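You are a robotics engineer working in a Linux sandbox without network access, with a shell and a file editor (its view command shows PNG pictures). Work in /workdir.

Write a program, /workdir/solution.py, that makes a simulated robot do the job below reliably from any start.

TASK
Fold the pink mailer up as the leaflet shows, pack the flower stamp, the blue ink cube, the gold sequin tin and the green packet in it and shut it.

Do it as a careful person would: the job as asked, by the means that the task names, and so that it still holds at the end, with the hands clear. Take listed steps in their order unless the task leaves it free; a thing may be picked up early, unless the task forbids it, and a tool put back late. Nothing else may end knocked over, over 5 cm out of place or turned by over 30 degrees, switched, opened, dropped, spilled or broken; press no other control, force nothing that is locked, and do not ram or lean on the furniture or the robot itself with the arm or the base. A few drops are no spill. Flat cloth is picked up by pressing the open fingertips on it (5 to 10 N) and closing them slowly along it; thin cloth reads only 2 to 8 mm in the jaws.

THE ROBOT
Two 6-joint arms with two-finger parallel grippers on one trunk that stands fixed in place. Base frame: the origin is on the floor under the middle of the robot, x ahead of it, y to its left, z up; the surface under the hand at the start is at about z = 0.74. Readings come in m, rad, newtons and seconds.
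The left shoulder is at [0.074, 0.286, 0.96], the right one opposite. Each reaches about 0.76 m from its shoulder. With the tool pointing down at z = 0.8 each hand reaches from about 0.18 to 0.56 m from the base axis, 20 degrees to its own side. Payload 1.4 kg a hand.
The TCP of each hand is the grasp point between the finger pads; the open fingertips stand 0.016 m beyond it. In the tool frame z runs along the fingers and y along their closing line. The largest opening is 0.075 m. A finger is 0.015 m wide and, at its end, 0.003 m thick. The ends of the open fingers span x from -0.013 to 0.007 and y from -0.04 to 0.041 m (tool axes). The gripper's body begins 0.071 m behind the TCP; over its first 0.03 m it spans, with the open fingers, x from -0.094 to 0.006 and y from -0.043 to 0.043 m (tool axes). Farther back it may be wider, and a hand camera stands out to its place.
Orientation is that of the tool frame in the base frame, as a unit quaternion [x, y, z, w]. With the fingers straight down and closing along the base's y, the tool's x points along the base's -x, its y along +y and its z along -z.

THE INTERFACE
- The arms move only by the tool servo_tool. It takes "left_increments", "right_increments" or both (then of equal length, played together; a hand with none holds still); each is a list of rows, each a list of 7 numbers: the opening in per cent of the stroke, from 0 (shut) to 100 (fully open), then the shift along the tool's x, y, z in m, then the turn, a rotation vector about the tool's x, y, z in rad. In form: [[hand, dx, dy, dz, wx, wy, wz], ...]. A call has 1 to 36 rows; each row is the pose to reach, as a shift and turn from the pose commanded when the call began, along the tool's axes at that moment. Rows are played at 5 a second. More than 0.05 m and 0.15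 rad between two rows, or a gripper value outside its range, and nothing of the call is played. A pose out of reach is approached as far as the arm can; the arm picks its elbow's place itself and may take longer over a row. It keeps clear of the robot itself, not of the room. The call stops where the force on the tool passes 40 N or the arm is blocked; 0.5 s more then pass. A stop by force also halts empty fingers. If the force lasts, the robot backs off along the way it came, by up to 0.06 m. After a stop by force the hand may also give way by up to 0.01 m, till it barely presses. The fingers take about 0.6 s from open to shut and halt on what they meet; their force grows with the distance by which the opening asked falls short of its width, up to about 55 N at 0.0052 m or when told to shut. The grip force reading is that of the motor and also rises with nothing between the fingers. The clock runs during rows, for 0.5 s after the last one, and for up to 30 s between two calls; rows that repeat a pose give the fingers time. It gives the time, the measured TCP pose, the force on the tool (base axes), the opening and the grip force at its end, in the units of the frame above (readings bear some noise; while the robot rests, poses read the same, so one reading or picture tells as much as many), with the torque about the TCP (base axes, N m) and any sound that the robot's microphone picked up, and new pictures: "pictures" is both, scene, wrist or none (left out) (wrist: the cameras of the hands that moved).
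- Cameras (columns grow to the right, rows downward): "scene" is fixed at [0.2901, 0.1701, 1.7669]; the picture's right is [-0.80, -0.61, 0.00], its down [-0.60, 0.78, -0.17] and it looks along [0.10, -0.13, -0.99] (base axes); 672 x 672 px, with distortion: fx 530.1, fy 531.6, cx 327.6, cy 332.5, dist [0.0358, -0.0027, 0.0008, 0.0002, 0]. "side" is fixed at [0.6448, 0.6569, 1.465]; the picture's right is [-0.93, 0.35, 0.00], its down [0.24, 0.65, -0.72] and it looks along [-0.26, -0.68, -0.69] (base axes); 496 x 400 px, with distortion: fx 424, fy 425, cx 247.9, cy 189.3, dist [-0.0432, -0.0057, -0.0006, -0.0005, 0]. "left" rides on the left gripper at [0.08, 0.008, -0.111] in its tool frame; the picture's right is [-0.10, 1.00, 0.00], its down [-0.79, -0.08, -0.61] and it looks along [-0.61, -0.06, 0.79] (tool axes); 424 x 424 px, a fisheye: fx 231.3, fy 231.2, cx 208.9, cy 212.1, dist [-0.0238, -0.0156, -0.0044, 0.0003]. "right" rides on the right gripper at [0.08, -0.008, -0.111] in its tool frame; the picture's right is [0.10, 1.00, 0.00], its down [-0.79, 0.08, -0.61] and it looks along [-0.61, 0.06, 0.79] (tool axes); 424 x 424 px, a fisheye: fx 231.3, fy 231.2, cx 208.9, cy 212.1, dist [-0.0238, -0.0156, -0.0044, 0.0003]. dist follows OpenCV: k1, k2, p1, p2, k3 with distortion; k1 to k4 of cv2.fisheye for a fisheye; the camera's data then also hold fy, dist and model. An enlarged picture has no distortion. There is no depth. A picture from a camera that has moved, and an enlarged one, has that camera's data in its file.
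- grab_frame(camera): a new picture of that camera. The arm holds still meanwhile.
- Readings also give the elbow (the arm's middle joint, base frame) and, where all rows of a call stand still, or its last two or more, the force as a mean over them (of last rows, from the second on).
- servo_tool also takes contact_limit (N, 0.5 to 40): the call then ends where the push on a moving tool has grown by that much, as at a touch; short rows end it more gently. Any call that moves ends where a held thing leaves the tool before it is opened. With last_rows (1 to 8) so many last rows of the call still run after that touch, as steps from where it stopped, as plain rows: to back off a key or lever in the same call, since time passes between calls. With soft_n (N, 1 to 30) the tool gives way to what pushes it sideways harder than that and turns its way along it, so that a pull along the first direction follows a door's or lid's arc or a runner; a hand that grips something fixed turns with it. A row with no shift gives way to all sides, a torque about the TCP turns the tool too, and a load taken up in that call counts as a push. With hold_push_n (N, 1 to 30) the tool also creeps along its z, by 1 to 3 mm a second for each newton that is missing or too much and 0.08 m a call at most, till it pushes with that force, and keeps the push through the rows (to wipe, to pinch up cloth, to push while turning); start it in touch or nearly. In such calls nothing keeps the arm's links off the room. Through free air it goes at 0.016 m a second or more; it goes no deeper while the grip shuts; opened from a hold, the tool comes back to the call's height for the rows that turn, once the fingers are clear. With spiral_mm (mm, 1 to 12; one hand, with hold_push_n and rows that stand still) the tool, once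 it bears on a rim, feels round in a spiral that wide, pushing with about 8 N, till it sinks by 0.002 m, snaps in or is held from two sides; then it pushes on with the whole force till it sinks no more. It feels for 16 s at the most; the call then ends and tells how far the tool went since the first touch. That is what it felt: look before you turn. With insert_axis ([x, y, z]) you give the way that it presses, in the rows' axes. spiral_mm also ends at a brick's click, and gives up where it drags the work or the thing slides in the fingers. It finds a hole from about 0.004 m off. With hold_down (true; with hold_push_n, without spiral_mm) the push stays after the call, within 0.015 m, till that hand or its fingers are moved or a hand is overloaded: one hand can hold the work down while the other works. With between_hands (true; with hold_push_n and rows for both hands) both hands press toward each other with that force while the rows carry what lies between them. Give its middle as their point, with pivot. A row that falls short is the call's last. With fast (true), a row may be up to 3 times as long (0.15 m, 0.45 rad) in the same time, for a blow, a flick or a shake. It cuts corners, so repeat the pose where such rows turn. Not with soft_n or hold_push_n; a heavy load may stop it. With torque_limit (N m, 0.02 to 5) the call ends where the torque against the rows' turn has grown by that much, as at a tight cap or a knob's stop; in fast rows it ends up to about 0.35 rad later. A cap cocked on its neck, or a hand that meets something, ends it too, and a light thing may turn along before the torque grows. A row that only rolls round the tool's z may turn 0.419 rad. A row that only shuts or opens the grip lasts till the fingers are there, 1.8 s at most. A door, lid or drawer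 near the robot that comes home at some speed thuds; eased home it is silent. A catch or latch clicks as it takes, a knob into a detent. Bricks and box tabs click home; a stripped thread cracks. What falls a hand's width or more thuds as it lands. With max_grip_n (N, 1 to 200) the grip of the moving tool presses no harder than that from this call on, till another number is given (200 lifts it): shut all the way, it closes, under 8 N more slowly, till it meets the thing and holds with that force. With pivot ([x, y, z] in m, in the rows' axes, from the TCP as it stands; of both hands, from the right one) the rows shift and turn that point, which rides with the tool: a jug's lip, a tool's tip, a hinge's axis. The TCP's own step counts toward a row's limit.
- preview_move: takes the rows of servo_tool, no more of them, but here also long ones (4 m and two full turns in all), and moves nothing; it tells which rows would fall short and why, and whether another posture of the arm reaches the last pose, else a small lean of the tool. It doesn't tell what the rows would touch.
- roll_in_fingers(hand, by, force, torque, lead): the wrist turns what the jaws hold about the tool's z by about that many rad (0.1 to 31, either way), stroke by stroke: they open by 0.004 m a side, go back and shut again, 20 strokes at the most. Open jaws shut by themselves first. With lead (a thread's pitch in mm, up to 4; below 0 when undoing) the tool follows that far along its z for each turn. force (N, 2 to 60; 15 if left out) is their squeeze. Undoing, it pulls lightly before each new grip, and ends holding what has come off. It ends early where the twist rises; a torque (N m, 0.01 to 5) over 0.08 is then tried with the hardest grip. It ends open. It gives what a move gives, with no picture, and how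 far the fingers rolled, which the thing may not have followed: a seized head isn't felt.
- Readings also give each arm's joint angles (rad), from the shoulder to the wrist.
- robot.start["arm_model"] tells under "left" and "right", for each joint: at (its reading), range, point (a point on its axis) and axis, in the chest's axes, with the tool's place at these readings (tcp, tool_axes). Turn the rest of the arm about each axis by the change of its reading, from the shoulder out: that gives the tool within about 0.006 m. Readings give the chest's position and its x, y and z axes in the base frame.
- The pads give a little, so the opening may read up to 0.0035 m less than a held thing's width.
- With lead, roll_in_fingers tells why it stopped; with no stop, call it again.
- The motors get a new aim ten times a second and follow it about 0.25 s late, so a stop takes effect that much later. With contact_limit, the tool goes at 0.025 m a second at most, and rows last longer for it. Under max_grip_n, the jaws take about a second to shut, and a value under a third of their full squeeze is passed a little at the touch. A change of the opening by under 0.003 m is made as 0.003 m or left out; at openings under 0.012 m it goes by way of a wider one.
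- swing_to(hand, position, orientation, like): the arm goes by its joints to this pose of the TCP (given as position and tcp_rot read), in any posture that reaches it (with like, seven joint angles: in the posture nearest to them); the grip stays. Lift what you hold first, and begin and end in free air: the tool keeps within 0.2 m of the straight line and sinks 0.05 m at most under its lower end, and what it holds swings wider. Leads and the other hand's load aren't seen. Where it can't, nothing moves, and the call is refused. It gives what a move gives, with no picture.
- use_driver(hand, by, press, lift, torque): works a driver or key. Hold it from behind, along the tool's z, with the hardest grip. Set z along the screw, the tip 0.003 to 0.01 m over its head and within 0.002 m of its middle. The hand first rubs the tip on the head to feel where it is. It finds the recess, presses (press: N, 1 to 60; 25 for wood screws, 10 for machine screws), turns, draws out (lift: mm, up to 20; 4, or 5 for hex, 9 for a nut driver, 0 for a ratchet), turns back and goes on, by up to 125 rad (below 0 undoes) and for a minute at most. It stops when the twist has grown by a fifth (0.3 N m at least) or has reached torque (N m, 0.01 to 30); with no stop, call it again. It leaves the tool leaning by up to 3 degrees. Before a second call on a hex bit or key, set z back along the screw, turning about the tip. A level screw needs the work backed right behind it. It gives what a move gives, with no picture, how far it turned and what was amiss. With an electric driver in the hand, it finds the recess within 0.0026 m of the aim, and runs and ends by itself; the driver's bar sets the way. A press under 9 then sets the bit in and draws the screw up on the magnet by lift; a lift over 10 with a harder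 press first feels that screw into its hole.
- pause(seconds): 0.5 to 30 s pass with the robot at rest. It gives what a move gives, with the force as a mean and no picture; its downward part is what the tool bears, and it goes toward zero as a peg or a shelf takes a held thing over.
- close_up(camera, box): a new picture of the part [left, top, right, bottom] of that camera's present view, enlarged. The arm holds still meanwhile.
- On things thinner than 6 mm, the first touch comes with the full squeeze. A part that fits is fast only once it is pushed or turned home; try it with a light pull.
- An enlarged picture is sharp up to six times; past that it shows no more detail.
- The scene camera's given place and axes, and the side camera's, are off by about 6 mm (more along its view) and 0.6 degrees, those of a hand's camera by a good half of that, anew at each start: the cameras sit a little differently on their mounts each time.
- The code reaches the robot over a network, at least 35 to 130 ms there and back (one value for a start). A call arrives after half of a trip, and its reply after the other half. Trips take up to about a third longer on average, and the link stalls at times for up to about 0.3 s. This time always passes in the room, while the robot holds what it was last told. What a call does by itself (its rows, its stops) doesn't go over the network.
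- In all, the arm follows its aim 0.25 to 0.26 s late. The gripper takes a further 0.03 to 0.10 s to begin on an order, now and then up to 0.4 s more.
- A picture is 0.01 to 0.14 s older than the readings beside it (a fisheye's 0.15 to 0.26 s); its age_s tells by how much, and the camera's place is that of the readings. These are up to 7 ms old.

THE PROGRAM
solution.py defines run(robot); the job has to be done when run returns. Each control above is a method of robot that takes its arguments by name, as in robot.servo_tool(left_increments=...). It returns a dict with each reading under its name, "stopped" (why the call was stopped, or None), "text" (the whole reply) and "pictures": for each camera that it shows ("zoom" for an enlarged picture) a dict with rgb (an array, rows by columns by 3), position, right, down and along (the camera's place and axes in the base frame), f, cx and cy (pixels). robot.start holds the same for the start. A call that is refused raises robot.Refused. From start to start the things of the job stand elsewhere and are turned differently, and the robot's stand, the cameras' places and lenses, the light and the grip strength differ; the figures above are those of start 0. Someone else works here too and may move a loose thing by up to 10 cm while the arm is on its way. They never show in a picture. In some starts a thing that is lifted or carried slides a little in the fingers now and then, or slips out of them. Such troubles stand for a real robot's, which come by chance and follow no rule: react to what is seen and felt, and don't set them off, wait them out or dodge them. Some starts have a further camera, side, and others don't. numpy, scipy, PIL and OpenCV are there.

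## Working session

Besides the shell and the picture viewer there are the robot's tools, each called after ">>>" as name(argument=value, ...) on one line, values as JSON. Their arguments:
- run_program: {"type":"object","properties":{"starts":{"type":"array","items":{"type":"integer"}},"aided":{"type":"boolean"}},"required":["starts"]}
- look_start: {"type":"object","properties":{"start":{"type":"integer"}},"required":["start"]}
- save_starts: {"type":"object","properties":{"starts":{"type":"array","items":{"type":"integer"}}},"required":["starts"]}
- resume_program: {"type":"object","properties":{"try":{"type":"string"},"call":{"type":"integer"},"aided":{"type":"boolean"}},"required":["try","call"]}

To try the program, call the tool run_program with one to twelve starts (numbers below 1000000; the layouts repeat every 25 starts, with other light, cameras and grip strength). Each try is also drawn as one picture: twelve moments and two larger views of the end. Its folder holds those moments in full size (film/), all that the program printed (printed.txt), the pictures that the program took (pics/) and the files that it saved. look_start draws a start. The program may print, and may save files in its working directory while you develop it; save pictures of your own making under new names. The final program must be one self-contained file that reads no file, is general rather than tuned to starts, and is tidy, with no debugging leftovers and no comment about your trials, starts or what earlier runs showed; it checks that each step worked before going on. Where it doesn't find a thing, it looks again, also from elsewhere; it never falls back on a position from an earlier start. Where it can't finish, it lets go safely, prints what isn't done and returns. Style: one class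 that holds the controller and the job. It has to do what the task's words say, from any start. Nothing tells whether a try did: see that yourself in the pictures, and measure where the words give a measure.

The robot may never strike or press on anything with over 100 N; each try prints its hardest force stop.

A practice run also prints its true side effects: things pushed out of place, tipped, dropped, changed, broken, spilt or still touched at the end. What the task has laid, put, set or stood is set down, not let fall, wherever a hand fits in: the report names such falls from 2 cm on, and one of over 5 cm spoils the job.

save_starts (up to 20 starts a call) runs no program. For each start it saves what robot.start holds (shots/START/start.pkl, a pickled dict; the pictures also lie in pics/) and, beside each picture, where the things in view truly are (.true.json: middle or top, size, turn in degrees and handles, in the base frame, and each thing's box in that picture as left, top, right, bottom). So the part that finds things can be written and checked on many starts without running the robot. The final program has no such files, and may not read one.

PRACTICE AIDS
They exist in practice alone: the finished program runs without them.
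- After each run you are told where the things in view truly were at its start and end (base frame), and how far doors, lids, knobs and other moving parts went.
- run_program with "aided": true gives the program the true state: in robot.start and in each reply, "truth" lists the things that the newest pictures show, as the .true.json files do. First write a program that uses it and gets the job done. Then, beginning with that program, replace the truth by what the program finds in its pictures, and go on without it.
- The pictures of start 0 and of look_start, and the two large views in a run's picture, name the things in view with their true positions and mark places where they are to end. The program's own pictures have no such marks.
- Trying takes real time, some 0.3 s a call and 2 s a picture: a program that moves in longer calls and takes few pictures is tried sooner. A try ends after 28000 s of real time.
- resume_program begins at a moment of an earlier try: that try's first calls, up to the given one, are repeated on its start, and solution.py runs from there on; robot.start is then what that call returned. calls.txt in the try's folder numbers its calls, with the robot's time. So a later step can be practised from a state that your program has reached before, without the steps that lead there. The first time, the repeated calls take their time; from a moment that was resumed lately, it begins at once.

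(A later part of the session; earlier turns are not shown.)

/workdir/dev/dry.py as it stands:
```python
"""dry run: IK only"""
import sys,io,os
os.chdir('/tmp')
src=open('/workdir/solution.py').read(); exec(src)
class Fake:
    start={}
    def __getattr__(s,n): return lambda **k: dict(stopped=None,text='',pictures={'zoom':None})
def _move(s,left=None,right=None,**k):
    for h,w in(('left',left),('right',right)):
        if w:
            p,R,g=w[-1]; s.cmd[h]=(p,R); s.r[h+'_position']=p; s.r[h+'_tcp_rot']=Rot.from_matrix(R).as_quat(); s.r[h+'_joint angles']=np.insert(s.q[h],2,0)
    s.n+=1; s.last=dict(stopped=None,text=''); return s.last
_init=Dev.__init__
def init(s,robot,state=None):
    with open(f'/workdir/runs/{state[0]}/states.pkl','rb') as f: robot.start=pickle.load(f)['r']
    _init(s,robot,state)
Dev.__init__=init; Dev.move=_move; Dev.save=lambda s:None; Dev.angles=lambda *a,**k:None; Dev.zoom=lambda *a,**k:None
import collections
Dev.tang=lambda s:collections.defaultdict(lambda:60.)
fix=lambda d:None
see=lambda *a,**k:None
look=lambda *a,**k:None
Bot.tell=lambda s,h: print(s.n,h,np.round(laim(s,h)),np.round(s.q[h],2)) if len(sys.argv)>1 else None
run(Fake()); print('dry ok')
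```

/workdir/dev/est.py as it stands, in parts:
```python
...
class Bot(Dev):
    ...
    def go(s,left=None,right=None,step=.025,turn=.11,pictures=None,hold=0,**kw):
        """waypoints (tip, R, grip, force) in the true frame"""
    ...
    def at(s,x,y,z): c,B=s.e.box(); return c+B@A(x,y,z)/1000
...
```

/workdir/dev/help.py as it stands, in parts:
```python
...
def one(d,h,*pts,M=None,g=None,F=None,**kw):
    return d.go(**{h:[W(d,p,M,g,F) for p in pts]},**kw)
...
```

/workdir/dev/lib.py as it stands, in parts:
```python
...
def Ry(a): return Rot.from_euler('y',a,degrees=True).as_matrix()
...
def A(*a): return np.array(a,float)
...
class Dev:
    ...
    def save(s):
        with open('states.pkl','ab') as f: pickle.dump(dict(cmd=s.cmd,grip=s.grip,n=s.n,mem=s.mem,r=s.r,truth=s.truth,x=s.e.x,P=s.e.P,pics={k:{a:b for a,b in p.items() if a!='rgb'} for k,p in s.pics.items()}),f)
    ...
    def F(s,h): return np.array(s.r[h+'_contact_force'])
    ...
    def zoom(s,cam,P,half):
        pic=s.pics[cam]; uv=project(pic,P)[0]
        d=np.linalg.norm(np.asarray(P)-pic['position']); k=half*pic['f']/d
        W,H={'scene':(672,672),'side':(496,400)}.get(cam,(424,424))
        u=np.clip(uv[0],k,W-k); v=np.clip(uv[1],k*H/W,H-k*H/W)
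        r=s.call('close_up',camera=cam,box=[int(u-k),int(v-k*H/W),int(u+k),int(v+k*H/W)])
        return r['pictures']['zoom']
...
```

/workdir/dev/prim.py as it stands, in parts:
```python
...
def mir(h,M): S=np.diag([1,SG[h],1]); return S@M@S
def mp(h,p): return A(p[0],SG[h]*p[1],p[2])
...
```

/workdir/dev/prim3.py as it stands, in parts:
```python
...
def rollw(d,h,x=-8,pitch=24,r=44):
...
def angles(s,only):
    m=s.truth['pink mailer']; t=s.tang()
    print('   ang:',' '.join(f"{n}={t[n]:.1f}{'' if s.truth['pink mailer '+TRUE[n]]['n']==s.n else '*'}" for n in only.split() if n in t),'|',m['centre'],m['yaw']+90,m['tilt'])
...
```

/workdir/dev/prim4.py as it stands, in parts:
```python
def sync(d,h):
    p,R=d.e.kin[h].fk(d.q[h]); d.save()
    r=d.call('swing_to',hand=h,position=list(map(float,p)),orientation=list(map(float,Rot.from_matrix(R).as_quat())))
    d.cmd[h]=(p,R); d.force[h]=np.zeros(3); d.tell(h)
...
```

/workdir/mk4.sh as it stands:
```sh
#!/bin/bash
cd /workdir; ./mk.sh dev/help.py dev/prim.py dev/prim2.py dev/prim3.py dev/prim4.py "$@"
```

```bash
cd /workdir; cut -c1-165 runs/072_start12/printed.txt | sed -n 1,66p
```

```text
#143 t=317.3 r tip=[ -8.4 -94.7  98.8] err=[-0.4  0.1 -1.2] rot=0.2 F=[-0.2 -0.4  0. ] gap=29.7
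#144 t=321.1 r tip=[  0.9 -93.2  77.1] err=[0.9 0.8 1.1] rot=0.5 F=[ 0.6 -0.6  1.1] gap=0.0
#145 t=322.1 r tip=[  0.2 -93.2  70.6] err=[0.3 0.8 0.6] rot=0.2 F=[0.6 0.6 0.6] gap=0.0
   ang: front=89.9 back=86.0* outerR=89.9 topR=69.4 innerR=109.3 | [0.408, 0.12, 0.741] 6.0 0
#146 t=323.1 r tip=[  0.  -93.5  69.5] err=[0.  0.5 1.5] rot=0.2 F=[ 0.4 -0.6  0.9] gap=0.0
   ang: front=89.9 back=86.0* outerR=89.9 topR=69.4 innerR=109.2 | [0.408, 0.12, 0.741] 6.0 0
#147 t=324.0 r tip=[  0.3 -94.3  68.1] err=[ 0.3 -0.3  2.1] rot=0.5 F=[-1.3 -0.3  4.7] gap=0.0
   ang: front=89.9 back=86.0* outerR=89.9 topR=69.5 innerR=109.1 | [0.408, 0.12, 0.741] 6.0 0
#148 t=325.0 r tip=[  0.8 -95.2  68.1] err=[ 0.8 -1.2  4.1] rot=0.8 F=[0.5 1.7 6.4] gap=0.0
   ang: front=89.9 back=86.0* outerR=89.9 topR=69.6 innerR=109.0 | [0.408, 0.12, 0.741] 6.0 0
#149 t=326.0 r tip=[  0.7 -95.4  67.7] err=[ 0.7 -1.4  5.7] rot=0.9 F=[-0.9  0.4  8. ] gap=0.0
   ang: front=89.9 back=86.0* outerR=89.8 topR=69.6 innerR=108.9 | [0.408, 0.12, 0.741] 6.0 0
#150 t=327.0 r tip=[  1.  -95.4  67.4] err=[ 1.  -1.4  7.4] rot=1.2 F=[-2.2  1.  11.8] gap=0.0
   ang: front=89.8 back=86.0* outerR=89.8 topR=69.7 innerR=108.8 | [0.408, 0.12, 0.742] 6.0 0
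#151 t=327.9 r tip=[  1.2 -95.7  66.7] err=[ 1.2 -1.7  8.7] rot=1.1 F=[-3.7 -0.  12.8] gap=0.0
   ang: front=89.8 back=86.0* outerR=89.8 topR=69.7 innerR=108.8 | [0.408, 0.12, 0.741] 6.0 0
#152 t=328.9 r tip=[  1.  -94.7  99.7] err=[ 1.  -0.7 -0.3] rot=0.6 F=[ 2.   1.5 -0.2] gap=0.0
   ang: front=89.9 back=86.0* outerR=89.8 topR=69.6 innerR=108.9 | [0.408, 0.12, 0.741] 6.0 0
#153 t=333.1 r tip=[ -7.1 -95.6  28.5] err=[ 0.9 -0.8 -1.5] rot=0.1 F=[-1.1  0.2  0.8] gap=30.2
#154 t=335.6 r tip=[ -7.5 -94.8  27.6] err=[ 0.5 -0.  -2.4] rot=0.5 F=[-0.1  0.7  1.5] gap=8.7
#155 t=336.3 r tip=[ -8.1 -95.4  27. ] err=[-0.1 -0.6 -3. ] rot=0.4 F=[1.4 1.7 4.1] gap=8.7
   ang: front=89.9 back=85.9 outerR=90.0 topR=69.7 innerR=110.3 | [0.407, 0.12, 0.741] 6.0 0
#156 t=339.5 l tip=[-39.  149.7 129.8] err=[ 1.  -0.3 -0.2] rot=0.2 F=[-1.3 -0.6 -0.7] gap=34.2
#157 t=340.3 l tip=[-39.4 150.8 129.1] err=[ 0.6  0.8 -0.9] rot=0.1 F=[ 1.4  0.6 -0.6] gap=34.2
#158 t=344.7 l tip=[ -7.2 255.1  13.3] err=[0.8 0.1 1.3] rot=0.2 F=[-0.4 -1.2  0. ] gap=0.0
#159 t=345.9 r tip=[ -9.1 -98.6  28.3] err=[-1.1 -0.1 -1.9] rot=0.2 F=[0.3 1.5 1. ] gap=8.7
   ang: front=90.2 back=85.9 fearL=86.8* bearL=88.2* outerL=0.7* topL=0.0 innerL=-0.0 topR=69.6 innerR=110.4 | [0.406, 0.118, 0.752] 6.0 6
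#160 t=347.5 l tip=[ -8.5 215.8   9.4] err=[-0.5  1.8  0.4] rot=0.4 F=[ 0.4  0.4 -0.1] gap=0.0
#161 t=348.9 r tip=[ -9.2 -95.7  29.5] err=[-1.2 -0.9 -0.5] rot=0.3 F=[-0.9 -1.7 -0.8] gap=8.7
   ang: front=90.2 back=85.9 fearL=86.8* bearL=88.2* outerL=7.4 topL=3.7 innerL=3.2 topR=69.9 innerR=110.2 | [0.408, 0.117, 0.743] 6.0 0
#162 t=349.9 r tip=[-11.4 -96.8  26.7] err=[-3.4 -2.  -3.3] rot=0.6 F=[0.4 0.8 6. ] gap=8.7
#163 t=352.4 l tip=[ -7.2 175.1  86. ] err=[ 0.8  1.3 -2.1] rot=0.6 F=[1.3 1.3 0.1] gap=0.0
   ang: front=90.2 back=86.0* fearL=86.7 bearL=88.2* outerL=40.3 topL=9.2 innerL=8.3 topR=70.3 innerR=109.8 | [0.407, 0.116, 0.741] 6.0 0
#164 t=355.0 l tip=[ -8.1 102.7 114.8] err=[-0.1  0.5 -0.7] rot=0.7 F=[1.3 0.9 0.7] gap=0.0
   ang: front=90.2 back=86.0* fearL=89.1 bearL=88.2* outerL=81.7 topL=7.4 innerL=6.6 topR=70.2 innerR=109.9 | [0.407, 0.116, 0.741] 6.0 0
#165 t=356.8 l tip=[-5.8 83.4 96. ] err=[ 2.2 -0.7  1.6] rot=0.8 F=[-2.1  0.4  1.9] gap=40.9
   ang: front=90.0* back=86.0* fearL=90.0 bearL=90.1 outerL=90.4 topL=26.8 innerL=13.6 topR=70.2 innerR=109.9 | [0.407, 0.116, 0.741] 6.0 0
#166 t=358.6 l tip=[-5.3 78.4 67.9] err=[ 2.8 -3.9  3.8] rot=1.4 F=[-0.2 -0.7  2.9] gap=70.3
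   ang: front=90.0* back=86.0* fearL=90.1 bearL=90.0 outerL=90.4 topL=65.5 innerL=12.4 topR=70.2 innerR=109.9 | [0.407, 0.115, 0.741] 6.0 0
#167 t=359.8 l tip=[-5.2 75.7 52.1] err=[ 2.8 -4.   2.7] rot=1.3 F=[0.2 0.8 1.6] gap=64.4
   ang: front=90.0* back=86.0* fearL=90.1 bearL=89.6 outerL=89.8 topL=88.2 innerL=11.6 topR=70.2 innerR=109.9 | [0.407, 0.115, 0.741] 6.0 0
#168 t=361.0 l tip=[-4.1 74.9 37.3] err=[ 3.9 -4.3  2.3] rot=1.6 F=[-0.8 -0.6  1.5] gap=46.2
   ang: front=90.0* back=86.0* fearL=89.5 bearL=89.3 outerL=88.2 topL=96.2 innerL=30.5 topR=70.2 innerR=109.9 | [0.407, 0.115, 0.741] 6.0 0
#169 t=362.2 l tip=[-3.9 79.1 28.8] err=[ 4.1 -5.2  2.3] rot=1.6 F=[-0.1 -0.9  2.5] gap=32.5
   ang: front=90.0* back=86.0* fearL=89.5 bearL=89.7 outerL=88.8 topL=97.8 innerL=50.6 topR=70.3 innerR=109.8 | [0.407, 0.115, 0.741] 6.0 0
STOPPED stopped in row 3 (left hand): the held thing left the tool; the commanded pose is now the 
#171 t=365.1 l tip=[-4.6 84.8 25. ] err=[ 3.4 -4.4  2.5] rot=1.2 F=[-0.9 -1.2  1.2] gap=21.8
   ang: front=90.0* back=86.0* fearL=89.5 bearL=89.4 outerL=88.8 topL=80.9 innerL=83.8 topR=70.4 innerR=109.7 | [0.407, 0.115, 0.742] 6.0 0
STOPPED stopped in row 4 (left hand): the held thing left the tool; the commanded pose is now the 
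#173 t=367.5 l tip=[-5.9 91.5 25.2] err=[ 2.1 -3.3  1.2] rot=1.1 F=[ 0.7 -1.   0.9] gap=16.2
   ang: front=90.0* back=86.0* fearL=89.5 bearL=89.5 outerL=89.6 topL=70.3 innerL=105.0 topR=70.4 innerR=109.6 | [0.406, 0.115, 0.742] 6.0 0
0.2
#174 t=368.9 l tip=[-6.8 90.6 24.9] err=[ 1.3 -4.2  1. ] rot=0.9 F=[0.5 0.7 0.6] gap=10.6
   ang: front=90.0* back=86.0* fearL=89.6 bearL=89.6 outerL=89.8 topL=69.6 innerL=107.9 topR=70.3 innerR=109.8 | [0.406, 0.116, 0.741] 6.0 0
6.5
STOPPED stopped in row 2 (left hand): the held thing left the tool; the commanded pose is now the 
#176 t=371.2 l tip=[-6.3 92.3 25.1] err=[ 1.8 -2.5  1.1] rot=0.7 F=[-0.4  0.2  2. ] gap=9.2
   ang: front=90.0* back=86.0* fearL=89.6 bearL=89.6 outerL=90.0 topL=70.7 innerL=109.4 topR=70.2 innerR=109.9 | [0.406, 0.116, 0.741] 6.0 0
7.3
#177 t=373.2 l tip=[-8.2 94.1 98.6] err=[-0.2 -0.7 -1.4] rot=0.5 F=[-0.   0.7  0.1] gap=30.2
   ang: front=90.0* back=86.0* fearL=89.2 bearL=88.2 outerL=51.2 topL=52.8 innerL=62.2 topR=70.3 innerR=109.8 | [0.406, 0.117, 0.741] 6.0 0
#178 t=374.0 l tip=[-8.7 94.3 99.6] err=[-0.7 -0.5 -0.4] rot=0.3 F=[-0.2  0.  -1.2] gap=30.2
#179 t=377.8 l tip=[-0.4 93.9 77.6] err=[-0.4 -0.1  1.6] rot=0.4 F=[-0.2 -0.1  0.7] gap=0.0
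#180 t=378.8 l tip=[-0.3 93.3 72. ] err=[-0.2 -0.8  1.9] rot=0.3 F=[0.3 0.6 0.6] gap=0.0
   ang: front=90.0* back=86.0* fearL=89.2 bearL=88.2 outerL=51.2 topL=52.8 innerL=62.2 topR=70.3 innerR=109.8 | [0.406, 0.117, 0.741] 6.0 0
#181 t=379.8 l tip=[-0.9 93.7 70. ] err=[-0.9 -0.3  2. ] rot=0.3 F=[ 0.4 -0.7  1.3] gap=0.0
```

```bash
cd /workdir; cat > dev/e53.py <<'E'
def run(robot):
    d=Bot(robot,('072_start12',176)); O='outerL topL innerL topR innerR'; h='left'
    w,roll=rollw(d,h)
    d.go(left=[w(93,26,0,0)],hold=4,max_grip_n=12,pictures='wrist'); d.angles(O); print(d.r['left_grasp_force'])
    for z in(23,20,17,14,11,8):
        d.go(left=[w(93,z,0,0)],hold=1,pictures='wrist'); d.angles(O); print(d.r['left_grasp_force'])
        if d.F(h)[2]>28: break
    d.go(left=[w(93,26,0,0)],hold=1,pictures='wrist'); d.angles(O)
    d.go(**{h:[w(94.8-15,24,0,30),w(94.8-15,24,0,30),w(94.8-15,100,0,30)]},pictures='both',max_grip_n=200); d.angles(O)
    d.save()
E
./mk4.sh dev/e53.py; python3 dev/dry.py
```

```text
29.7
29.7
29.7
29.7
29.7
29.7
29.7
dry ok
```

>>> resume_program(try="072_start12", call=176, aided=true)

```text
start 12: the program ran to its end; ended at 380 s after 7 calls; force stops 0; side effects: swap box right side is still touched; swap box right inner is still touched; picture: runs/073_start12/film.png
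truly, at the start (base frame, m): pink mailer middle [0.445, 0.045, 0.741], turned -89.0 degrees; flower stamp middle [0.395, -0.292, 0.757], turned -95.0 degrees; pink mailer inside top [0.449, 0.045, 0.743], turned -89.0 degrees; blue ink cube middle [0.467, -0.305, 0.757], turned -109.0 degrees; gold sequin tin middle [0.54, -0.319, 0.757], turned -101.0 degrees; green packet middle [0.611, -0.332, 0.757], turned -97.0 degrees; pink mailer front wall middle [0.353, 0.043, 0.741], turned to 0.0 degrees (shut 90.0, open 0.0); pink mailer right front ear middle [0.357, -0.08, 0.741], turned to -0.0 degrees (shut 90.0, open 0.0); pink mailer left front ear middle [0.351, 0.165, 0.741], turned to -0.0 degrees (shut 90.0, open 0.0); pink mailer right outer wall middle [0.449, -0.085, 0.741], turned to 0.0 degrees (shut 90.0, open 0.0); pink mailer left outer wall middle [0.442, 0.175, 0.741], turned to 0.0 degrees (shut 90.0, open 0.0); swap goods board middle [0.503, -0.312, 0.744], turned -101.0 degrees; pink mailer right inner wall middle [0.45, -0.154, 0.741], turned to 0.0 degrees (shut 90.0, open 0.0); pink mailer right wall top middle [0.449, -0.12, 0.741], turned to 0.0 degrees (shut 90.0, open 0.0); pink mailer left wall top middle [0.441, 0.21, 0.741], turned to 0.0 degrees (shut 90.0, open 0.0); pink mailer left inner wall middle [0.441, 0.244, 0.741], turned to 0.0 degrees (shut 90.0, open 0.0)
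truly, at the end (base frame, m): pink mailer middle [0.406, 0.117, 0.741], turned -84.0 degrees; flower stamp middle [0.395, -0.292, 0.757], turned -95.0 degrees; pink mailer inside top [0.41, 0.117, 0.743], turned -84.0 degrees; blue ink cube middle [0.467, -0.305, 0.757], turned -109.0 degrees; gold sequin tin middle [0.54, -0.319, 0.757], turned -101.0 degrees; green packet middle [0.611, -0.332, 0.757], turned -97.0 degrees; pink mailer right inner wall middle [0.416, 0.025, 0.776], turned to 109.8 degrees (shut 90.0, open 0.0); pink mailer right outer wall middle [0.417, 0.019, 0.773], turned to 90.3 degrees (shut 90.0, open 0.0); pink mailer right front ear middle [0.383, 0.018, 0.772], turned to 89.8 degrees (shut 90.0, open 0.0); pink mailer right wall top middle [0.416, 0.022, 0.806], turned to 70.3 degrees (shut 90.0, open 0.0); pink mailer left wall top middle [0.395, 0.211, 0.805], turned to 74.1 degrees (shut 90.0, open 0.0); pink mailer right back ear middle [0.452, 0.026, 0.774], turned to 89.9 degrees (shut 90.0, open 0.0); pink mailer left inner wall middle [0.396, 0.207, 0.775], turned to 105.0 degrees (shut 90.0, open 0.0); pink mailer left outer wall middle [0.395, 0.214, 0.773], turned to 89.8 degrees (shut 90.0, open 0.0); pink mailer left front ear middle [0.361, 0.207, 0.772], turned to 89.6 degrees (shut 90.0, open 0.0); pink mailer left back ear middle [0.431, 0.215, 0.774], turned to 89.6 degrees (shut 90.0, open 0.0)
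truly, parts that move: pink mailer front wall turns from 90 (shut) to 0 (open) degrees: 0 at the start, 0 to 90.2 on the way, 90.2 at the end; pink mailer right front ear turns from 90 (shut) to 0 (open) degrees: -0 at the start, -0 to 89.9 on the way, 89.8 at the end; pink mailer left front ear turns from 90 (shut) to 0 (open) degrees: -0 at the start, -0 to 90.1 on the way, 89.6 at the end; pink mailer right outer wall turns from 90 (shut) to 0 (open) degrees: 0 at the start, 0 to 90.3 on the way, 90.3 at the end; pink mailer left outer wall turns from 90 (shut) to 0 (open) degrees: 0 at the start, 0 to 90.4 on the way, 89.8 at the end; pink mailer right inner wall turns from 90 (shut) to 0 (open) degrees: 0 at the start, 0 to 110.5 on the way, 109.8 at the end; pink mailer right wall top turns from 90 (shut) to 0 (open) degrees: 0 at the start, 0 to 70.5 on the way, 70.3 at the end; pink mailer left wall top turns from 90 (shut) to 0 (open) degrees: 0 at the start, 0 to 97.8 on the way, 74.1 at the end
#177 t=372.9 l tip=[-7.6 91.4 25.5] err=[ 0.4 -1.6 -0.5] rot=0.8 F=[-0.1  0.   0.4] gap=8.7
   ang: outerL=90.0 topL=70.7 innerL=109.4 topR=70.3 innerR=109.8 | [0.406, 0.116, 0.742] 6.0 0
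36.9
#178 t=373.9 l tip=[-7.9 91.4 24.5] err=[ 0.1 -1.6  1.5] rot=0.7 F=[0.2 1.  6. ] gap=8.7
   ang: outerL=90.0 topL=70.8 innerL=109.3 topR=70.3 innerR=109.8 | [0.406, 0.116, 0.741] 7.0 0
36.5
#179 t=375.0 l tip=[-7.9 91.5 23.7] err=[ 0.1 -1.5  3.7] rot=0.4 F=[-4.7  1.  18. ] gap=8.7
   ang: outerL=90.0 topL=71.0 innerL=109.1 topR=70.3 innerR=109.8 | [0.406, 0.116, 0.741] 6.0 0
37.2
#180 t=376.0 l tip=[-8.1 93.  22.1] err=[-0.  -0.   5.1] rot=0.2 F=[-9.3  1.3 27.7] gap=8.7
   ang: outerL=90.2 topL=71.6 innerL=108.5 topR=70.3 innerR=109.8 | [0.406, 0.116, 0.741] 6.0 0
37.1
#181 t=376.9 l tip=[-9.2 93.7 19.6] err=[-1.2  0.7  5.6] rot=0.6 F=[-7.9  1.3 29.8] gap=8.7
   ang: outerL=90.2 topL=72.3 innerL=107.8 topR=70.3 innerR=109.8 | [0.406, 0.116, 0.741] 6.0 0
36.8
#182 t=377.9 l tip=[-6.5 92.9 25.2] err=[ 1.5 -0.1 -0.8] rot=0.3 F=[-1.9 -0.5  0.4] gap=8.7
   ang: outerL=90.0 topL=72.6 innerL=107.5 topR=70.3 innerR=109.8 | [0.406, 0.116, 0.742] 6.0 0
#183 t=379.7 l tip=[-9.1 94.7 97.3] err=[-1.1 -0.1 -2.7] rot=0.2 F=[0.  0.1 0.5] gap=29.7
   ang: outerL=89.8 topL=74.1 innerL=105.0 topR=70.3 innerR=109.8 | [0.406, 0.117, 0.741] 6.0 0
```

```bash
cd /workdir; cat >> dev/prim4.py <<'E'
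def press_top(d,h,O,N=24,y=92.5,x=0):
    d.off[h]=A(0,0,.016); M=mir(h,Ry(-4))
    one(d,h,mp(h,(x,y,90)),mp(h,(x,y,76)),M=M,g=0)
    for z in(68,65,62,59,56,53,50):
        one(d,h,mp(h,(x,y,z)),hold=1,pictures='wrist'); d.angles(O)
        if d.F(h)[2]>N: break
    one(d,h,mp(h,(x,y,100)),pictures='both'); d.angles(O)
E
cat > dev/e54.py <<'E'
def run(robot):
    d=Bot(robot,('073_start12',183)); O='outerL topL innerL topR innerR'; h='left'
    sync(d,h); press_top(d,h,O); d.zoom('left',d.at(0,91,3),.06)
    d.save()
E
./mk4.sh dev/e54.py; python3 dev/dry.py
```

```text
dry ok
```

>>> resume_program(try="073_start12", call=183, aided=true)

```text
start 12: the program ran to its end; ended at 390 s after 11 calls; force stops 0; side effects: swap box right side is still touched; swap box right inner is still touched; picture: runs/074_start12/film.png
truly, at the start (base frame, m): pink mailer middle [0.445, 0.045, 0.741], turned -89.0 degrees; flower stamp middle [0.395, -0.292, 0.757], turned -95.0 degrees; pink mailer inside top [0.449, 0.045, 0.743], turned -89.0 degrees; blue ink cube middle [0.467, -0.305, 0.757], turned -109.0 degrees; gold sequin tin middle [0.54, -0.319, 0.757], turned -101.0 degrees; green packet middle [0.611, -0.332, 0.757], turned -97.0 degrees; pink mailer front wall middle [0.353, 0.043, 0.741], turned to 0.0 degrees (shut 90.0, open 0.0); pink mailer right front ear middle [0.357, -0.08, 0.741], turned to -0.0 degrees (shut 90.0, open 0.0); pink mailer left front ear middle [0.351, 0.165, 0.741], turned to -0.0 degrees (shut 90.0, open 0.0); pink mailer right outer wall middle [0.449, -0.085, 0.741], turned to 0.0 degrees (shut 90.0, open 0.0); pink mailer left outer wall middle [0.442, 0.175, 0.741], turned to 0.0 degrees (shut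 90.0, open 0.0); swap goods board middle [0.503, -0.312, 0.744], turned -101.0 degrees; pink mailer right inner wall middle [0.45, -0.154, 0.741], turned to 0.0 degrees (shut 90.0, open 0.0); pink mailer right wall top middle [0.449, -0.12, 0.741], turned to 0.0 degrees (shut 90.0, open 0.0); pink mailer left wall top middle [0.441, 0.21, 0.741], turned to 0.0 degrees (shut 90.0, open 0.0); pink mailer left inner wall middle [0.441, 0.244, 0.741], turned to 0.0 degrees (shut 90.0, open 0.0)
truly, at the end (base frame, m): pink mailer middle [0.406, 0.117, 0.741], turned -84.0 degrees; flower stamp middle [0.395, -0.292, 0.757], turned -95.0 degrees; pink mailer inside top [0.41, 0.117, 0.743], turned -84.0 degrees; blue ink cube middle [0.467, -0.305, 0.757], turned -109.0 degrees; gold sequin tin middle [0.54, -0.319, 0.757], turned -101.0 degrees; green packet middle [0.611, -0.332, 0.757], turned -97.0 degrees; pink mailer right inner wall middle [0.416, 0.025, 0.776], turned to 109.7 degrees (shut 90.0, open 0.0); pink mailer right outer wall middle [0.417, 0.019, 0.773], turned to 90.3 degrees (shut 90.0, open 0.0); pink mailer right front ear middle [0.383, 0.018, 0.772], turned to 89.8 degrees (shut 90.0, open 0.0); pink mailer right wall top middle [0.416, 0.022, 0.806], turned to 70.4 degrees (shut 90.0, open 0.0); pink mailer right back ear middle [0.452, 0.026, 0.773], turned to 89.9 degrees (shut 90.0, open 0.0); pink mailer left wall top middle [0.395, 0.211, 0.804], turned to 90.6 degrees (shut 90.0, open 0.0); pink mailer left inner wall middle [0.395, 0.207, 0.773], turned to 88.7 degrees (shut 90.0, open 0.0); pink mailer left outer wall middle [0.395, 0.214, 0.773], turned to 89.6 degrees (shut 90.0, open 0.0); pink mailer left front ear middle [0.361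, 0.207, 0.772], turned to 89.5 degrees (shut 90.0, open 0.0); pink mailer left back ear middle [0.431, 0.215, 0.773], turned to 89.5 degrees (shut 90.0, open 0.0)
truly, parts that move: pink mailer front wall turns from 90 (shut) to 0 (open) degrees: 0 at the start, 0 to 90.2 on the way, 90.2 at the end; pink mailer right front ear turns from 90 (shut) to 0 (open) degrees: -0 at the start, -0 to 89.8 on the way, 89.8 at the end; pink mailer left front ear turns from 90 (shut) to 0 (open) degrees: -0 at the start, -0 to 89.8 on the way, 89.5 at the end; pink mailer right outer wall turns from 90 (shut) to 0 (open) degrees: 0 at the start, 0 to 90.3 on the way, 90.3 at the end; pink mailer left outer wall turns from 90 (shut) to 0 (open) degrees: 0 at the start, 0 to 90.4 on the way, 89.6 at the end; pink mailer right inner wall turns from 90 (shut) to 0 (open) degrees: 0 at the start, 0 to 109.9 on the way, 109.7 at the end; pink mailer right wall top turns from 90 (shut) to 0 (open) degrees: 0 at the start, 0 to 70.4 on the way, 70.4 at the end; pink mailer left wall top turns from 90 (shut) to 0 (open) degrees: 0 at the start, 0 to 91.8 on the way, 90.6 at the end
#184 t=380.5 l tip=[-7.8 95.3 99.4] err=[ 0.2  0.5 -0.6] rot=0.3 F=[-0.2 -0.5 -0.9] gap=29.7
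#185 t=382.2 l tip=[ 0.1 92.7 76.2] err=[0.1 0.2 0.2] rot=0.5 F=[ 0.8 -0.4 -0.3] gap=0.0
#186 t=383.2 l tip=[-0.2 92.9 68.8] err=[-0.2  0.4  0.8] rot=0.5 F=[ 0.1 -0.2  0.8] gap=0.0
   ang: outerL=89.7 topL=74.7 innerL=104.4 topR=70.3 innerR=109.8 | [0.406, 0.117, 0.741] 6.0 0
#187 t=384.2 l tip=[-0.1 92.7 66.7] err=[-0.1  0.2  1.7] rot=0.5 F=[ 0.6 -0.5  1.3] gap=0.0
   ang: outerL=89.7 topL=78.7 innerL=100.5 topR=70.3 innerR=109.8 | [0.406, 0.117, 0.741] 6.0 0
   >> 188 heard: click, click {'heard': 'click, click'}
#188 t=385.2 l tip=[-0.4 92.3 66. ] err=[-0.4 -0.2  4. ] rot=0.5 F=[ 0.3 -0.7  7.7] gap=0.0
   >> heard: click, click
   ang: outerL=89.6 topL=81.0 innerL=98.2 topR=70.3 innerR=109.8 | [0.406, 0.117, 0.741] 6.0 0
#189 t=386.1 l tip=[-0.7 92.4 65.3] err=[-0.7 -0.1  6.3] rot=0.3 F=[ 1.  -1.  13.5] gap=0.0
   ang: outerL=90.1 topL=81.1 innerL=98.2 topR=70.3 innerR=109.8 | [0.406, 0.117, 0.741] 6.0 0
#190 t=387.1 l tip=[-0.7 91.7 64.4] err=[-0.7 -0.8  8.4] rot=0.4 F=[ 1.3  0.9 18.2] gap=0.0
   ang: outerL=90.4 topL=85.2 innerL=94.6 topR=70.3 innerR=109.8 | [0.406, 0.117, 0.741] 6.0 0
#191 t=388.1 l tip=[-1.  91.3 63.4] err=[-1.  -1.2 10.4] rot=0.4 F=[ 0.1 -1.  20.8] gap=0.0
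   ang: outerL=90.4 topL=88.7 innerL=91.7 topR=70.3 innerR=109.8 | [0.406, 0.117, 0.741] 6.0 0
#192 t=389.1 l tip=[-2.7 92.2 62.1] err=[-2.7 -0.3 12.1] rot=0.4 F=[ 0.6  0.3 25.2] gap=0.0
   ang: outerL=90.4 topL=91.8 innerL=88.6 topR=70.3 innerR=109.8 | [0.406, 0.117, 0.741] 6.0 0
#193 t=390.1 l tip=[ -2.8  92.2 101.6] err=[-2.8 -0.3  1.6] rot=0.3 F=[ 1.3 -0.6 -1.1] gap=0.0
   ang: outerL=89.6 topL=90.6 innerL=88.7 topR=70.4 innerR=109.7 | [0.406, 0.117, 0.741] 6.0 0
```

```bash
cd /workdir; cat > dev/e55.py <<'E'
def run(robot):
    d=Bot(robot,('072_start12',169)); O='outerL topL innerL topR innerR'; h='left'
    w,roll=rollw(d,h)
    d.go(left=[w(94.8-11,42,0,24)],hold=1,pictures='wrist',step=.008); d.angles(O)
    d.go(left=[w(94.8-5,42,0,12),w(93.8,42,0,0)],hold=5,max_grip_n=15,pictures='wrist'); d.angles(O); print(d.r['left_grasp_force'])
    for z in(38,35,32,29,26,23):
        d.go(left=[w(93.8,z,0,0)],hold=1,pictures='wrist'); d.angles(O); print(d.r['left_grasp_force'])
        if d.F(h)[2]>30: break
    d.go(left=[w(93.8-15,z+8,0,30)],hold=2,pictures='wrist',max_grip_n=200); d.angles(O)
    d.go(**{h:[w(94.8-15,100,0,30)]},pictures='both'); d.angles(O)
    d.save()
E
./mk4.sh dev/e55.py; python3 dev/dry.py
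```

```text
29.7
29.7
29.7
29.7
29.7
29.7
29.7
dry ok
```

>>> resume_program(try="072_start12", call=169, aided=true)

```text
start 12: the program ran to its end; ended at 375 s after 10 calls; force stops 0; side effects: swap box right side is still touched; swap box right inner is still touched; picture: runs/075_start12/film.png
truly, at the start (base frame, m): pink mailer middle [0.445, 0.045, 0.741], turned -89.0 degrees; flower stamp middle [0.395, -0.292, 0.757], turned -95.0 degrees; pink mailer inside top [0.449, 0.045, 0.743], turned -89.0 degrees; blue ink cube middle [0.467, -0.305, 0.757], turned -109.0 degrees; gold sequin tin middle [0.54, -0.319, 0.757], turned -101.0 degrees; green packet middle [0.611, -0.332, 0.757], turned -97.0 degrees; pink mailer front wall middle [0.353, 0.043, 0.741], turned to 0.0 degrees (shut 90.0, open 0.0); pink mailer right front ear middle [0.357, -0.08, 0.741], turned to -0.0 degrees (shut 90.0, open 0.0); pink mailer left front ear middle [0.351, 0.165, 0.741], turned to -0.0 degrees (shut 90.0, open 0.0); pink mailer right outer wall middle [0.449, -0.085, 0.741], turned to 0.0 degrees (shut 90.0, open 0.0); pink mailer left outer wall middle [0.442, 0.175, 0.741], turned to 0.0 degrees (shut 90.0, open 0.0); swap goods board middle [0.503, -0.312, 0.744], turned -101.0 degrees; pink mailer right inner wall middle [0.45, -0.154, 0.741], turned to 0.0 degrees (shut 90.0, open 0.0); pink mailer right wall top middle [0.449, -0.12, 0.741], turned to 0.0 degrees (shut 90.0, open 0.0); pink mailer left wall top middle [0.441, 0.21, 0.741], turned to 0.0 degrees (shut 90.0, open 0.0); pink mailer left inner wall middle [0.441, 0.244, 0.741], turned to 0.0 degrees (shut 90.0, open 0.0)
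truly, at the end (base frame, m): pink mailer middle [0.406, 0.117, 0.741], turned -84.0 degrees; flower stamp middle [0.395, -0.292, 0.757], turned -95.0 degrees; pink mailer inside top [0.41, 0.117, 0.743], turned -84.0 degrees; blue ink cube middle [0.467, -0.305, 0.757], turned -109.0 degrees; gold sequin tin middle [0.54, -0.319, 0.757], turned -101.0 degrees; green packet middle [0.611, -0.332, 0.757], turned -97.0 degrees; pink mailer right inner wall middle [0.415, 0.025, 0.776], turned to 110.0 degrees (shut 90.0, open 0.0); pink mailer right outer wall middle [0.416, 0.019, 0.773], turned to 90.0 degrees (shut 90.0, open 0.0); pink mailer right front ear middle [0.382, 0.019, 0.772], turned to 89.6 degrees (shut 90.0, open 0.0); pink mailer right wall top middle [0.416, 0.022, 0.806], turned to 70.1 degrees (shut 90.0, open 0.0); pink mailer left inner wall middle [0.394, 0.228, 0.815], turned to 37.2 degrees (shut 90.0, open 0.0); pink mailer right back ear middle [0.452, 0.026, 0.774], turned to 89.6 degrees (shut 90.0, open 0.0); pink mailer left wall top middle [0.391, 0.253, 0.793], turned to 56.3 degrees (shut 90.0, open 0.0); pink mailer left front ear middle [0.362, 0.208, 0.772], turned to 89.3 degrees (shut 90.0, open 0.0); pink mailer left outer wall middle [0.393, 0.235, 0.766], turned to 50.4 degrees (shut 90.0, open 0.0); pink mailer left back ear middle [0.432, 0.216, 0.774], turned to 88.4 degrees (shut 90.0, open 0.0)
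truly, parts that move: pink mailer front wall turns from 90 (shut) to 0 (open) degrees: 0 at the start, 0 to 90.2 on the way, 90.2 at the end; pink mailer right front ear turns from 90 (shut) to 0 (open) degrees: -0 at the start, -0 to 89.8 on the way, 89.6 at the end; pink mailer left front ear turns from 90 (shut) to 0 (open) degrees: -0 at the start, -0 to 90.1 on the way, 89.3 at the end; pink mailer right outer wall turns from 90 (shut) to 0 (open) degrees: 0 at the start, 0 to 90.3 on the way, 90 at the end; pink mailer left outer wall turns from 90 (shut) to 0 (open) degrees: 0 at the start, 0 to 90.4 on the way, 50.4 at the end; pink mailer right inner wall turns from 90 (shut) to 0 (open) degrees: 0 at the start, 0 to 110.5 on the way, 110 at the end; pink mailer right wall top turns from 90 (shut) to 0 (open) degrees: 0 at the start, 0 to 70.3 on the way, 70.1 at the end; pink mailer left wall top turns from 90 (shut) to 0 (open) degrees: 0 at the start, 0 to 97.8 on the way, 56.3 at the end
#170 t=363.6 l tip=[-6.1 87.5 41. ] err=[ 1.9 -8.4 -1.1] rot=2.3 F=[ 0.3 -1.8 -0.9] gap=22.7
   ang: outerL=88.9 topL=96.4 innerL=56.4 topR=70.2 innerR=109.8 | [0.406, 0.116, 0.741] 6.0 0
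#171 t=366.2 l tip=[-6.9 88.3 42.1] err=[ 1.1 -5.5  0.1] rot=1.6 F=[-0.3 -0.1 -0.1] gap=17.1
   ang: outerL=89.1 topL=96.5 innerL=65.1 topR=70.2 innerR=109.8 | [0.406, 0.116, 0.742] 6.0 0
13.0
#172 t=367.2 l tip=[-7.2 88.4 40.5] err=[ 0.8 -5.4  2.5] rot=1.5 F=[-2.7  0.3  8.9] gap=17.1
   ang: outerL=89.1 topL=96.5 innerL=65.1 topR=70.2 innerR=109.8 | [0.406, 0.116, 0.741] 6.0 0
13.0
#173 t=368.1 l tip=[-7.6 88.5 39.9] err=[ 0.5 -5.3  4.9] rot=1.4 F=[-3.8  1.8 16. ] gap=17.1
   ang: outerL=89.1 topL=96.5 innerL=65.1 topR=70.2 innerR=109.9 | [0.406, 0.116, 0.741] 6.0 0
13.4
#174 t=369.1 l tip=[-7.  88.7 38.4] err=[ 1.  -5.1  6.4] rot=1.3 F=[-5.6  1.  20.4] gap=17.4
   ang: outerL=89.1 topL=96.5 innerL=65.1 topR=70.2 innerR=109.9 | [0.406, 0.116, 0.741] 6.0 0
15.2
#175 t=370.1 l tip=[-6.4 88.2 36.3] err=[ 1.6 -5.6  7.3] rot=1.3 F=[-6.7  2.4 25.6] gap=17.9
   ang: outerL=89.1 topL=96.4 innerL=65.2 topR=70.2 innerR=109.9 | [0.406, 0.116, 0.741] 6.0 0
18.4
#176 t=371.6 l tip=[-4.5 88.3 33.2] err=[ 3.5 -5.5  7.2] rot=1.5 F=[-6.3  1.2 25.3] gap=19.3
   ang: outerL=89.1 topL=96.2 innerL=65.5 topR=70.2 innerR=109.9 | [0.406, 0.116, 0.741] 6.0 0
18.5
#177 t=373.1 l tip=[-4.1 87.4 29.8] err=[ 3.9 -6.4  6.7] rot=1.2 F=[-6.1  1.2 23.7] gap=20.2
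   ang: outerL=89.1 topL=95.8 innerL=65.9 topR=70.2 innerR=109.9 | [0.406, 0.116, 0.741] 6.0 0
18.8
#178 t=374.3 l tip=[-4.2 87.6 31.3] err=[ 3.8 -6.2  0.3] rot=1.1 F=[ 0.6 -1.2 -0.6] gap=30.2
   ang: outerL=88.9 topL=94.6 innerL=61.9 topR=70.2 innerR=109.9 | [0.406, 0.116, 0.741] 6.0 0
#179 t=375.4 l tip=[-9.7 93.1 98.9] err=[-1.7 -1.7 -1.1] rot=0.4 F=[ 0.6  0.  -0.5] gap=30.2
   ang: outerL=50.4 topL=56.3 innerL=37.2 topR=70.1 innerR=110.0 | [0.406, 0.117, 0.741] 6.0 0
```

```bash
cd /workdir; cat > dev/e55.py <<'E'
def run(robot):
    d=Bot(robot,('072_start12',169)); O='outerL topL innerL topR innerR'; h='left'
    w,roll=rollw(d,h)
    d.go(left=[w(94.8-10,24,0,22),w(94.8-4,24,0,10),w(93.8,24,0,0)],hold=6,max_grip_n=35,pictures='wrist'); d.angles(O); print(d.r['left_grasp_force'])
    d.go(left=[w(93.8-1,24,0,13),w(93.8-1,24,0,13),w(93.8-1,41,0,13)],hold=1,pictures='wrist'); d.angles(O); print(d.r['left_grasp_force'])
    d.go(left=[w(93.8,41,0,0)],hold=5,max_grip_n=12,pictures='wrist'); d.angles(O); print(d.r['left_grasp_force'])
    for z in(38,35,32,29,26,23):
        d.go(left=[w(93.8,z,0,0)],hold=1,pictures='wrist'); d.angles(O); print(d.r['left_grasp_force'])
        if d.F(h)[2]>30: break
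    d.go(left=[w(93.8-15,z+8,0,30)],hold=2,pictures='wrist',max_grip_n=200); d.angles(O)
    d.go(**{h:[w(94.8-15,100,0,30)]},pictures='both'); d.angles(O)
    d.save()
E
./mk4.sh dev/e55.py; python3 dev/dry.py | tail -1
```

```text
dry ok
```

>>> resume_program(try="072_start12", call=169, aided=true)

```text
start 12: the program ran to its end; ended at 377 s after 11 calls; force stops 0; side effects: swap box right side is still touched; swap box right inner is still touched; picture: runs/076_start12/film.png
truly, at the start (base frame, m): pink mailer middle [0.445, 0.045, 0.741], turned -89.0 degrees; flower stamp middle [0.395, -0.292, 0.757], turned -95.0 degrees; pink mailer inside top [0.449, 0.045, 0.743], turned -89.0 degrees; blue ink cube middle [0.467, -0.305, 0.757], turned -109.0 degrees; gold sequin tin middle [0.54, -0.319, 0.757], turned -101.0 degrees; green packet middle [0.611, -0.332, 0.757], turned -97.0 degrees; pink mailer front wall middle [0.353, 0.043, 0.741], turned to 0.0 degrees (shut 90.0, open 0.0); pink mailer right front ear middle [0.357, -0.08, 0.741], turned to -0.0 degrees (shut 90.0, open 0.0); pink mailer left front ear middle [0.351, 0.165, 0.741], turned to -0.0 degrees (shut 90.0, open 0.0); pink mailer right outer wall middle [0.449, -0.085, 0.741], turned to 0.0 degrees (shut 90.0, open 0.0); pink mailer left outer wall middle [0.442, 0.175, 0.741], turned to 0.0 degrees (shut 90.0, open 0.0); swap goods board middle [0.503, -0.312, 0.744], turned -101.0 degrees; pink mailer right inner wall middle [0.45, -0.154, 0.741], turned to 0.0 degrees (shut 90.0, open 0.0); pink mailer right wall top middle [0.449, -0.12, 0.741], turned to 0.0 degrees (shut 90.0, open 0.0); pink mailer left wall top middle [0.441, 0.21, 0.741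], turned to 0.0 degrees (shut 90.0, open 0.0); pink mailer left inner wall middle [0.441, 0.244, 0.741], turned to 0.0 degrees (shut 90.0, open 0.0)
truly, at the end (base frame, m): pink mailer middle [0.404, 0.12, 0.742], turned -84.0 degrees; flower stamp middle [0.395, -0.292, 0.757], turned -95.0 degrees; pink mailer inside top [0.408, 0.121, 0.744], turned -84.0 degrees; blue ink cube middle [0.467, -0.305, 0.757], turned -109.0 degrees; gold sequin tin middle [0.54, -0.319, 0.757], turned -101.0 degrees; green packet middle [0.611, -0.332, 0.757], turned -97.0 degrees; pink mailer right inner wall middle [0.414, 0.029, 0.776], turned to 109.4 degrees (shut 90.0, open 0.0); pink mailer right outer wall middle [0.415, 0.022, 0.773], turned to 90.0 degrees (shut 90.0, open 0.0); pink mailer right front ear middle [0.381, 0.022, 0.772], turned to 89.6 degrees (shut 90.0, open 0.0); pink mailer right wall top middle [0.415, 0.025, 0.806], turned to 70.7 degrees (shut 90.0, open 0.0); pink mailer left inner wall middle [0.393, 0.225, 0.808], turned to 59.6 degrees (shut 90.0, open 0.0); pink mailer right back ear middle [0.451, 0.029, 0.774], turned to 89.6 degrees (shut 90.0, open 0.0); pink mailer left wall top middle [0.39, 0.256, 0.796], turned to 53.0 degrees (shut 90.0, open 0.0); pink mailer left front ear middle [0.36, 0.211, 0.774], turned to 89.3 degrees (shut 90.0, open 0.0); pink mailer left outer wall middle [0.392, 0.237, 0.768], turned to 51.4 degrees (shut 90.0, open 0.0); pink mailer left back ear middle [0.43, 0.219, 0.775], turned to 88.5 degrees (shut 90.0, open 0.0)
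truly, parts that move: pink mailer front wall turns from 90 (shut) to 0 (open) degrees: 0 at the start, 0 to 90.2 on the way, 90.2 at the end; pink mailer right front ear turns from 90 (shut) to 0 (open) degrees: -0 at the start, -0 to 89.9 on the way, 89.6 at the end; pink mailer left front ear turns from 90 (shut) to 0 (open) degrees: -0 at the start, -0 to 89.6 on the way, 89.3 at the end; pink mailer right outer wall turns from 90 (shut) to 0 (open) degrees: 0 at the start, 0 to 90.4 on the way, 90 at the end; pink mailer left outer wall turns from 90 (shut) to 0 (open) degrees: 0 at the start, 0 to 90.3 on the way, 51.4 at the end; pink mailer right inner wall turns from 90 (shut) to 0 (open) degrees: 0 at the start, 0 to 110.3 on the way, 109.4 at the end; pink mailer right wall top turns from 90 (shut) to 0 (open) degrees: 0 at the start, 0 to 72.1 on the way, 70.7 at the end; pink mailer left wall top turns from 90 (shut) to 0 (open) degrees: 0 at the start, 0 to 97.8 on the way, 53 at the end
#170 t=364.9 l tip=[-3.8 84.6 27.1] err=[ 4.2 -9.2  3.1] rot=2.8 F=[-1.8  2.4  7.9] gap=20.2
   ang: outerL=89.1 topL=93.0 innerL=69.9 topR=70.3 innerR=109.8 | [0.407, 0.115, 0.741] 6.0 0
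33.0
#171 t=366.8 l tip=[-7.4 95.5 41.7] err=[ 0.6 -3.8  0.7] rot=1.0 F=[ 0.3 -0.4 -3.2] gap=13.4
   ang: outerL=89.4 topL=73.1 innerL=99.6 topR=72.1 innerR=108.0 | [0.403, 0.123, 0.748] 7.0 4
8.6
#172 t=368.6 l tip=[-8.4 93.6 41.4] err=[-0.4 -0.2  0.4] rot=0.3 F=[ 0.8 -0.5 -2.9] gap=13.4
   ang: outerL=89.4 topL=73.0 innerL=99.8 topR=71.9 innerR=108.2 | [0.403, 0.123, 0.748] 7.0 4
8.5
#173 t=369.6 l tip=[-8.7 93.6 38.5] err=[-0.7 -0.2  0.5] rot=0.2 F=[0.8 1.4 0.1] gap=13.4
   ang: outerL=89.4 topL=72.9 innerL=99.8 topR=71.1 innerR=109.0 | [0.403, 0.123, 0.746] 7.0 3
8.6
#174 t=370.6 l tip=[-8.2 93.8 36.3] err=[-0.2 -0.   1.3] rot=0.2 F=[ 0.   0.2 -0.4] gap=13.4
   ang: outerL=89.4 topL=72.9 innerL=99.9 topR=70.7 innerR=109.4 | [0.403, 0.122, 0.745] 7.0 2
8.7
#175 t=371.6 l tip=[-7.6 93.5 34.1] err=[ 0.4 -0.3  2.1] rot=0.1 F=[0.1 1.3 1.2] gap=13.7
   ang: outerL=89.4 topL=72.8 innerL=100.0 topR=70.4 innerR=109.7 | [0.404, 0.122, 0.744] 7.0 1
8.0
#176 t=372.6 l tip=[-6.9 92.6 30.8] err=[ 1.2 -1.2  1.8] rot=0.2 F=[0.7 0.9 1.6] gap=13.7
   ang: outerL=90.0 topL=71.6 innerL=101.3 topR=69.9 innerR=110.1 | [0.404, 0.121, 0.742] 6.0 0
9.0
#177 t=373.5 l tip=[-6.3 92.6 28.7] err=[ 1.7 -1.2  2.7] rot=0.5 F=[-0.9  1.3  9.1] gap=13.7
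   ang: outerL=90.2 topL=71.0 innerL=101.9 topR=69.7 innerR=110.3 | [0.405, 0.12, 0.741] 6.0 0
8.6
#178 t=374.5 l tip=[-6.  92.2 26.8] err=[ 2.  -1.6  3.8] rot=0.4 F=[-2.8  0.7 11.1] gap=13.7
   ang: outerL=90.3 topL=70.9 innerL=102.1 topR=69.7 innerR=110.3 | [0.405, 0.12, 0.741] 6.0 0
9.5
#179 t=375.7 l tip=[-6.4 90.1 30.6] err=[ 1.6 -3.7 -0.4] rot=0.8 F=[-0.1 -1.2 -1.6] gap=29.7
   ang: outerL=88.2 topL=71.1 innerL=86.4 topR=70.1 innerR=109.9 | [0.405, 0.12, 0.742] 6.0 0
#180 t=376.9 l tip=[-9.5 93.4 98.8] err=[-1.5 -1.4 -1.2] rot=0.4 F=[ 1.8 -1.2 -1.3] gap=29.7
   ang: outerL=51.4 topL=53.0 innerL=59.6 topR=70.7 innerR=109.4 | [0.404, 0.12, 0.742] 6.0 1
```

```bash
cd /workdir; cat > dev/e55.py <<'E'
def run(robot):
    d=Bot(robot,('072_start12',169)); O='outerL topL innerL topR innerR'; h='left'
    w,roll=rollw(d,h)
    d.go(left=[w(94.8-13,25,0,28)],hold=1,pictures='wrist'); d.angles(O)
    d.go(left=[w(94.8-11,27,0,22),w(94.8-8,29,0,16),w(94.8-5,31,0,10),w(93.8,32,0,0)],hold=3,pictures='wrist'); d.angles(O); print(d.r['left_grasp_force'])
    d.go(left=[w(93.8,30,0,0)],hold=3,pictures='wrist',max_grip_n=14); d.angles(O); print(d.r['left_grasp_force'])
    for z in(26,23,20,17,14):
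        d.go(left=[w(93.8,z,0,0)],hold=1,pictures='wrist'); d.angles(O); print(d.r['left_grasp_force'])
        if d.F(h)[2]>30: break
    d.go(left=[w(93.8-15,z+3,0,30)],hold=2,pictures='wrist',max_grip_n=200); d.angles(O)
    d.go(**{h:[w(94.8-15,100,0,30)]},pictures='both'); d.angles(O)
    d.save()
E
./mk4.sh dev/e55.py; python3 dev/dry.py | tail -1
```

```text
dry ok
```

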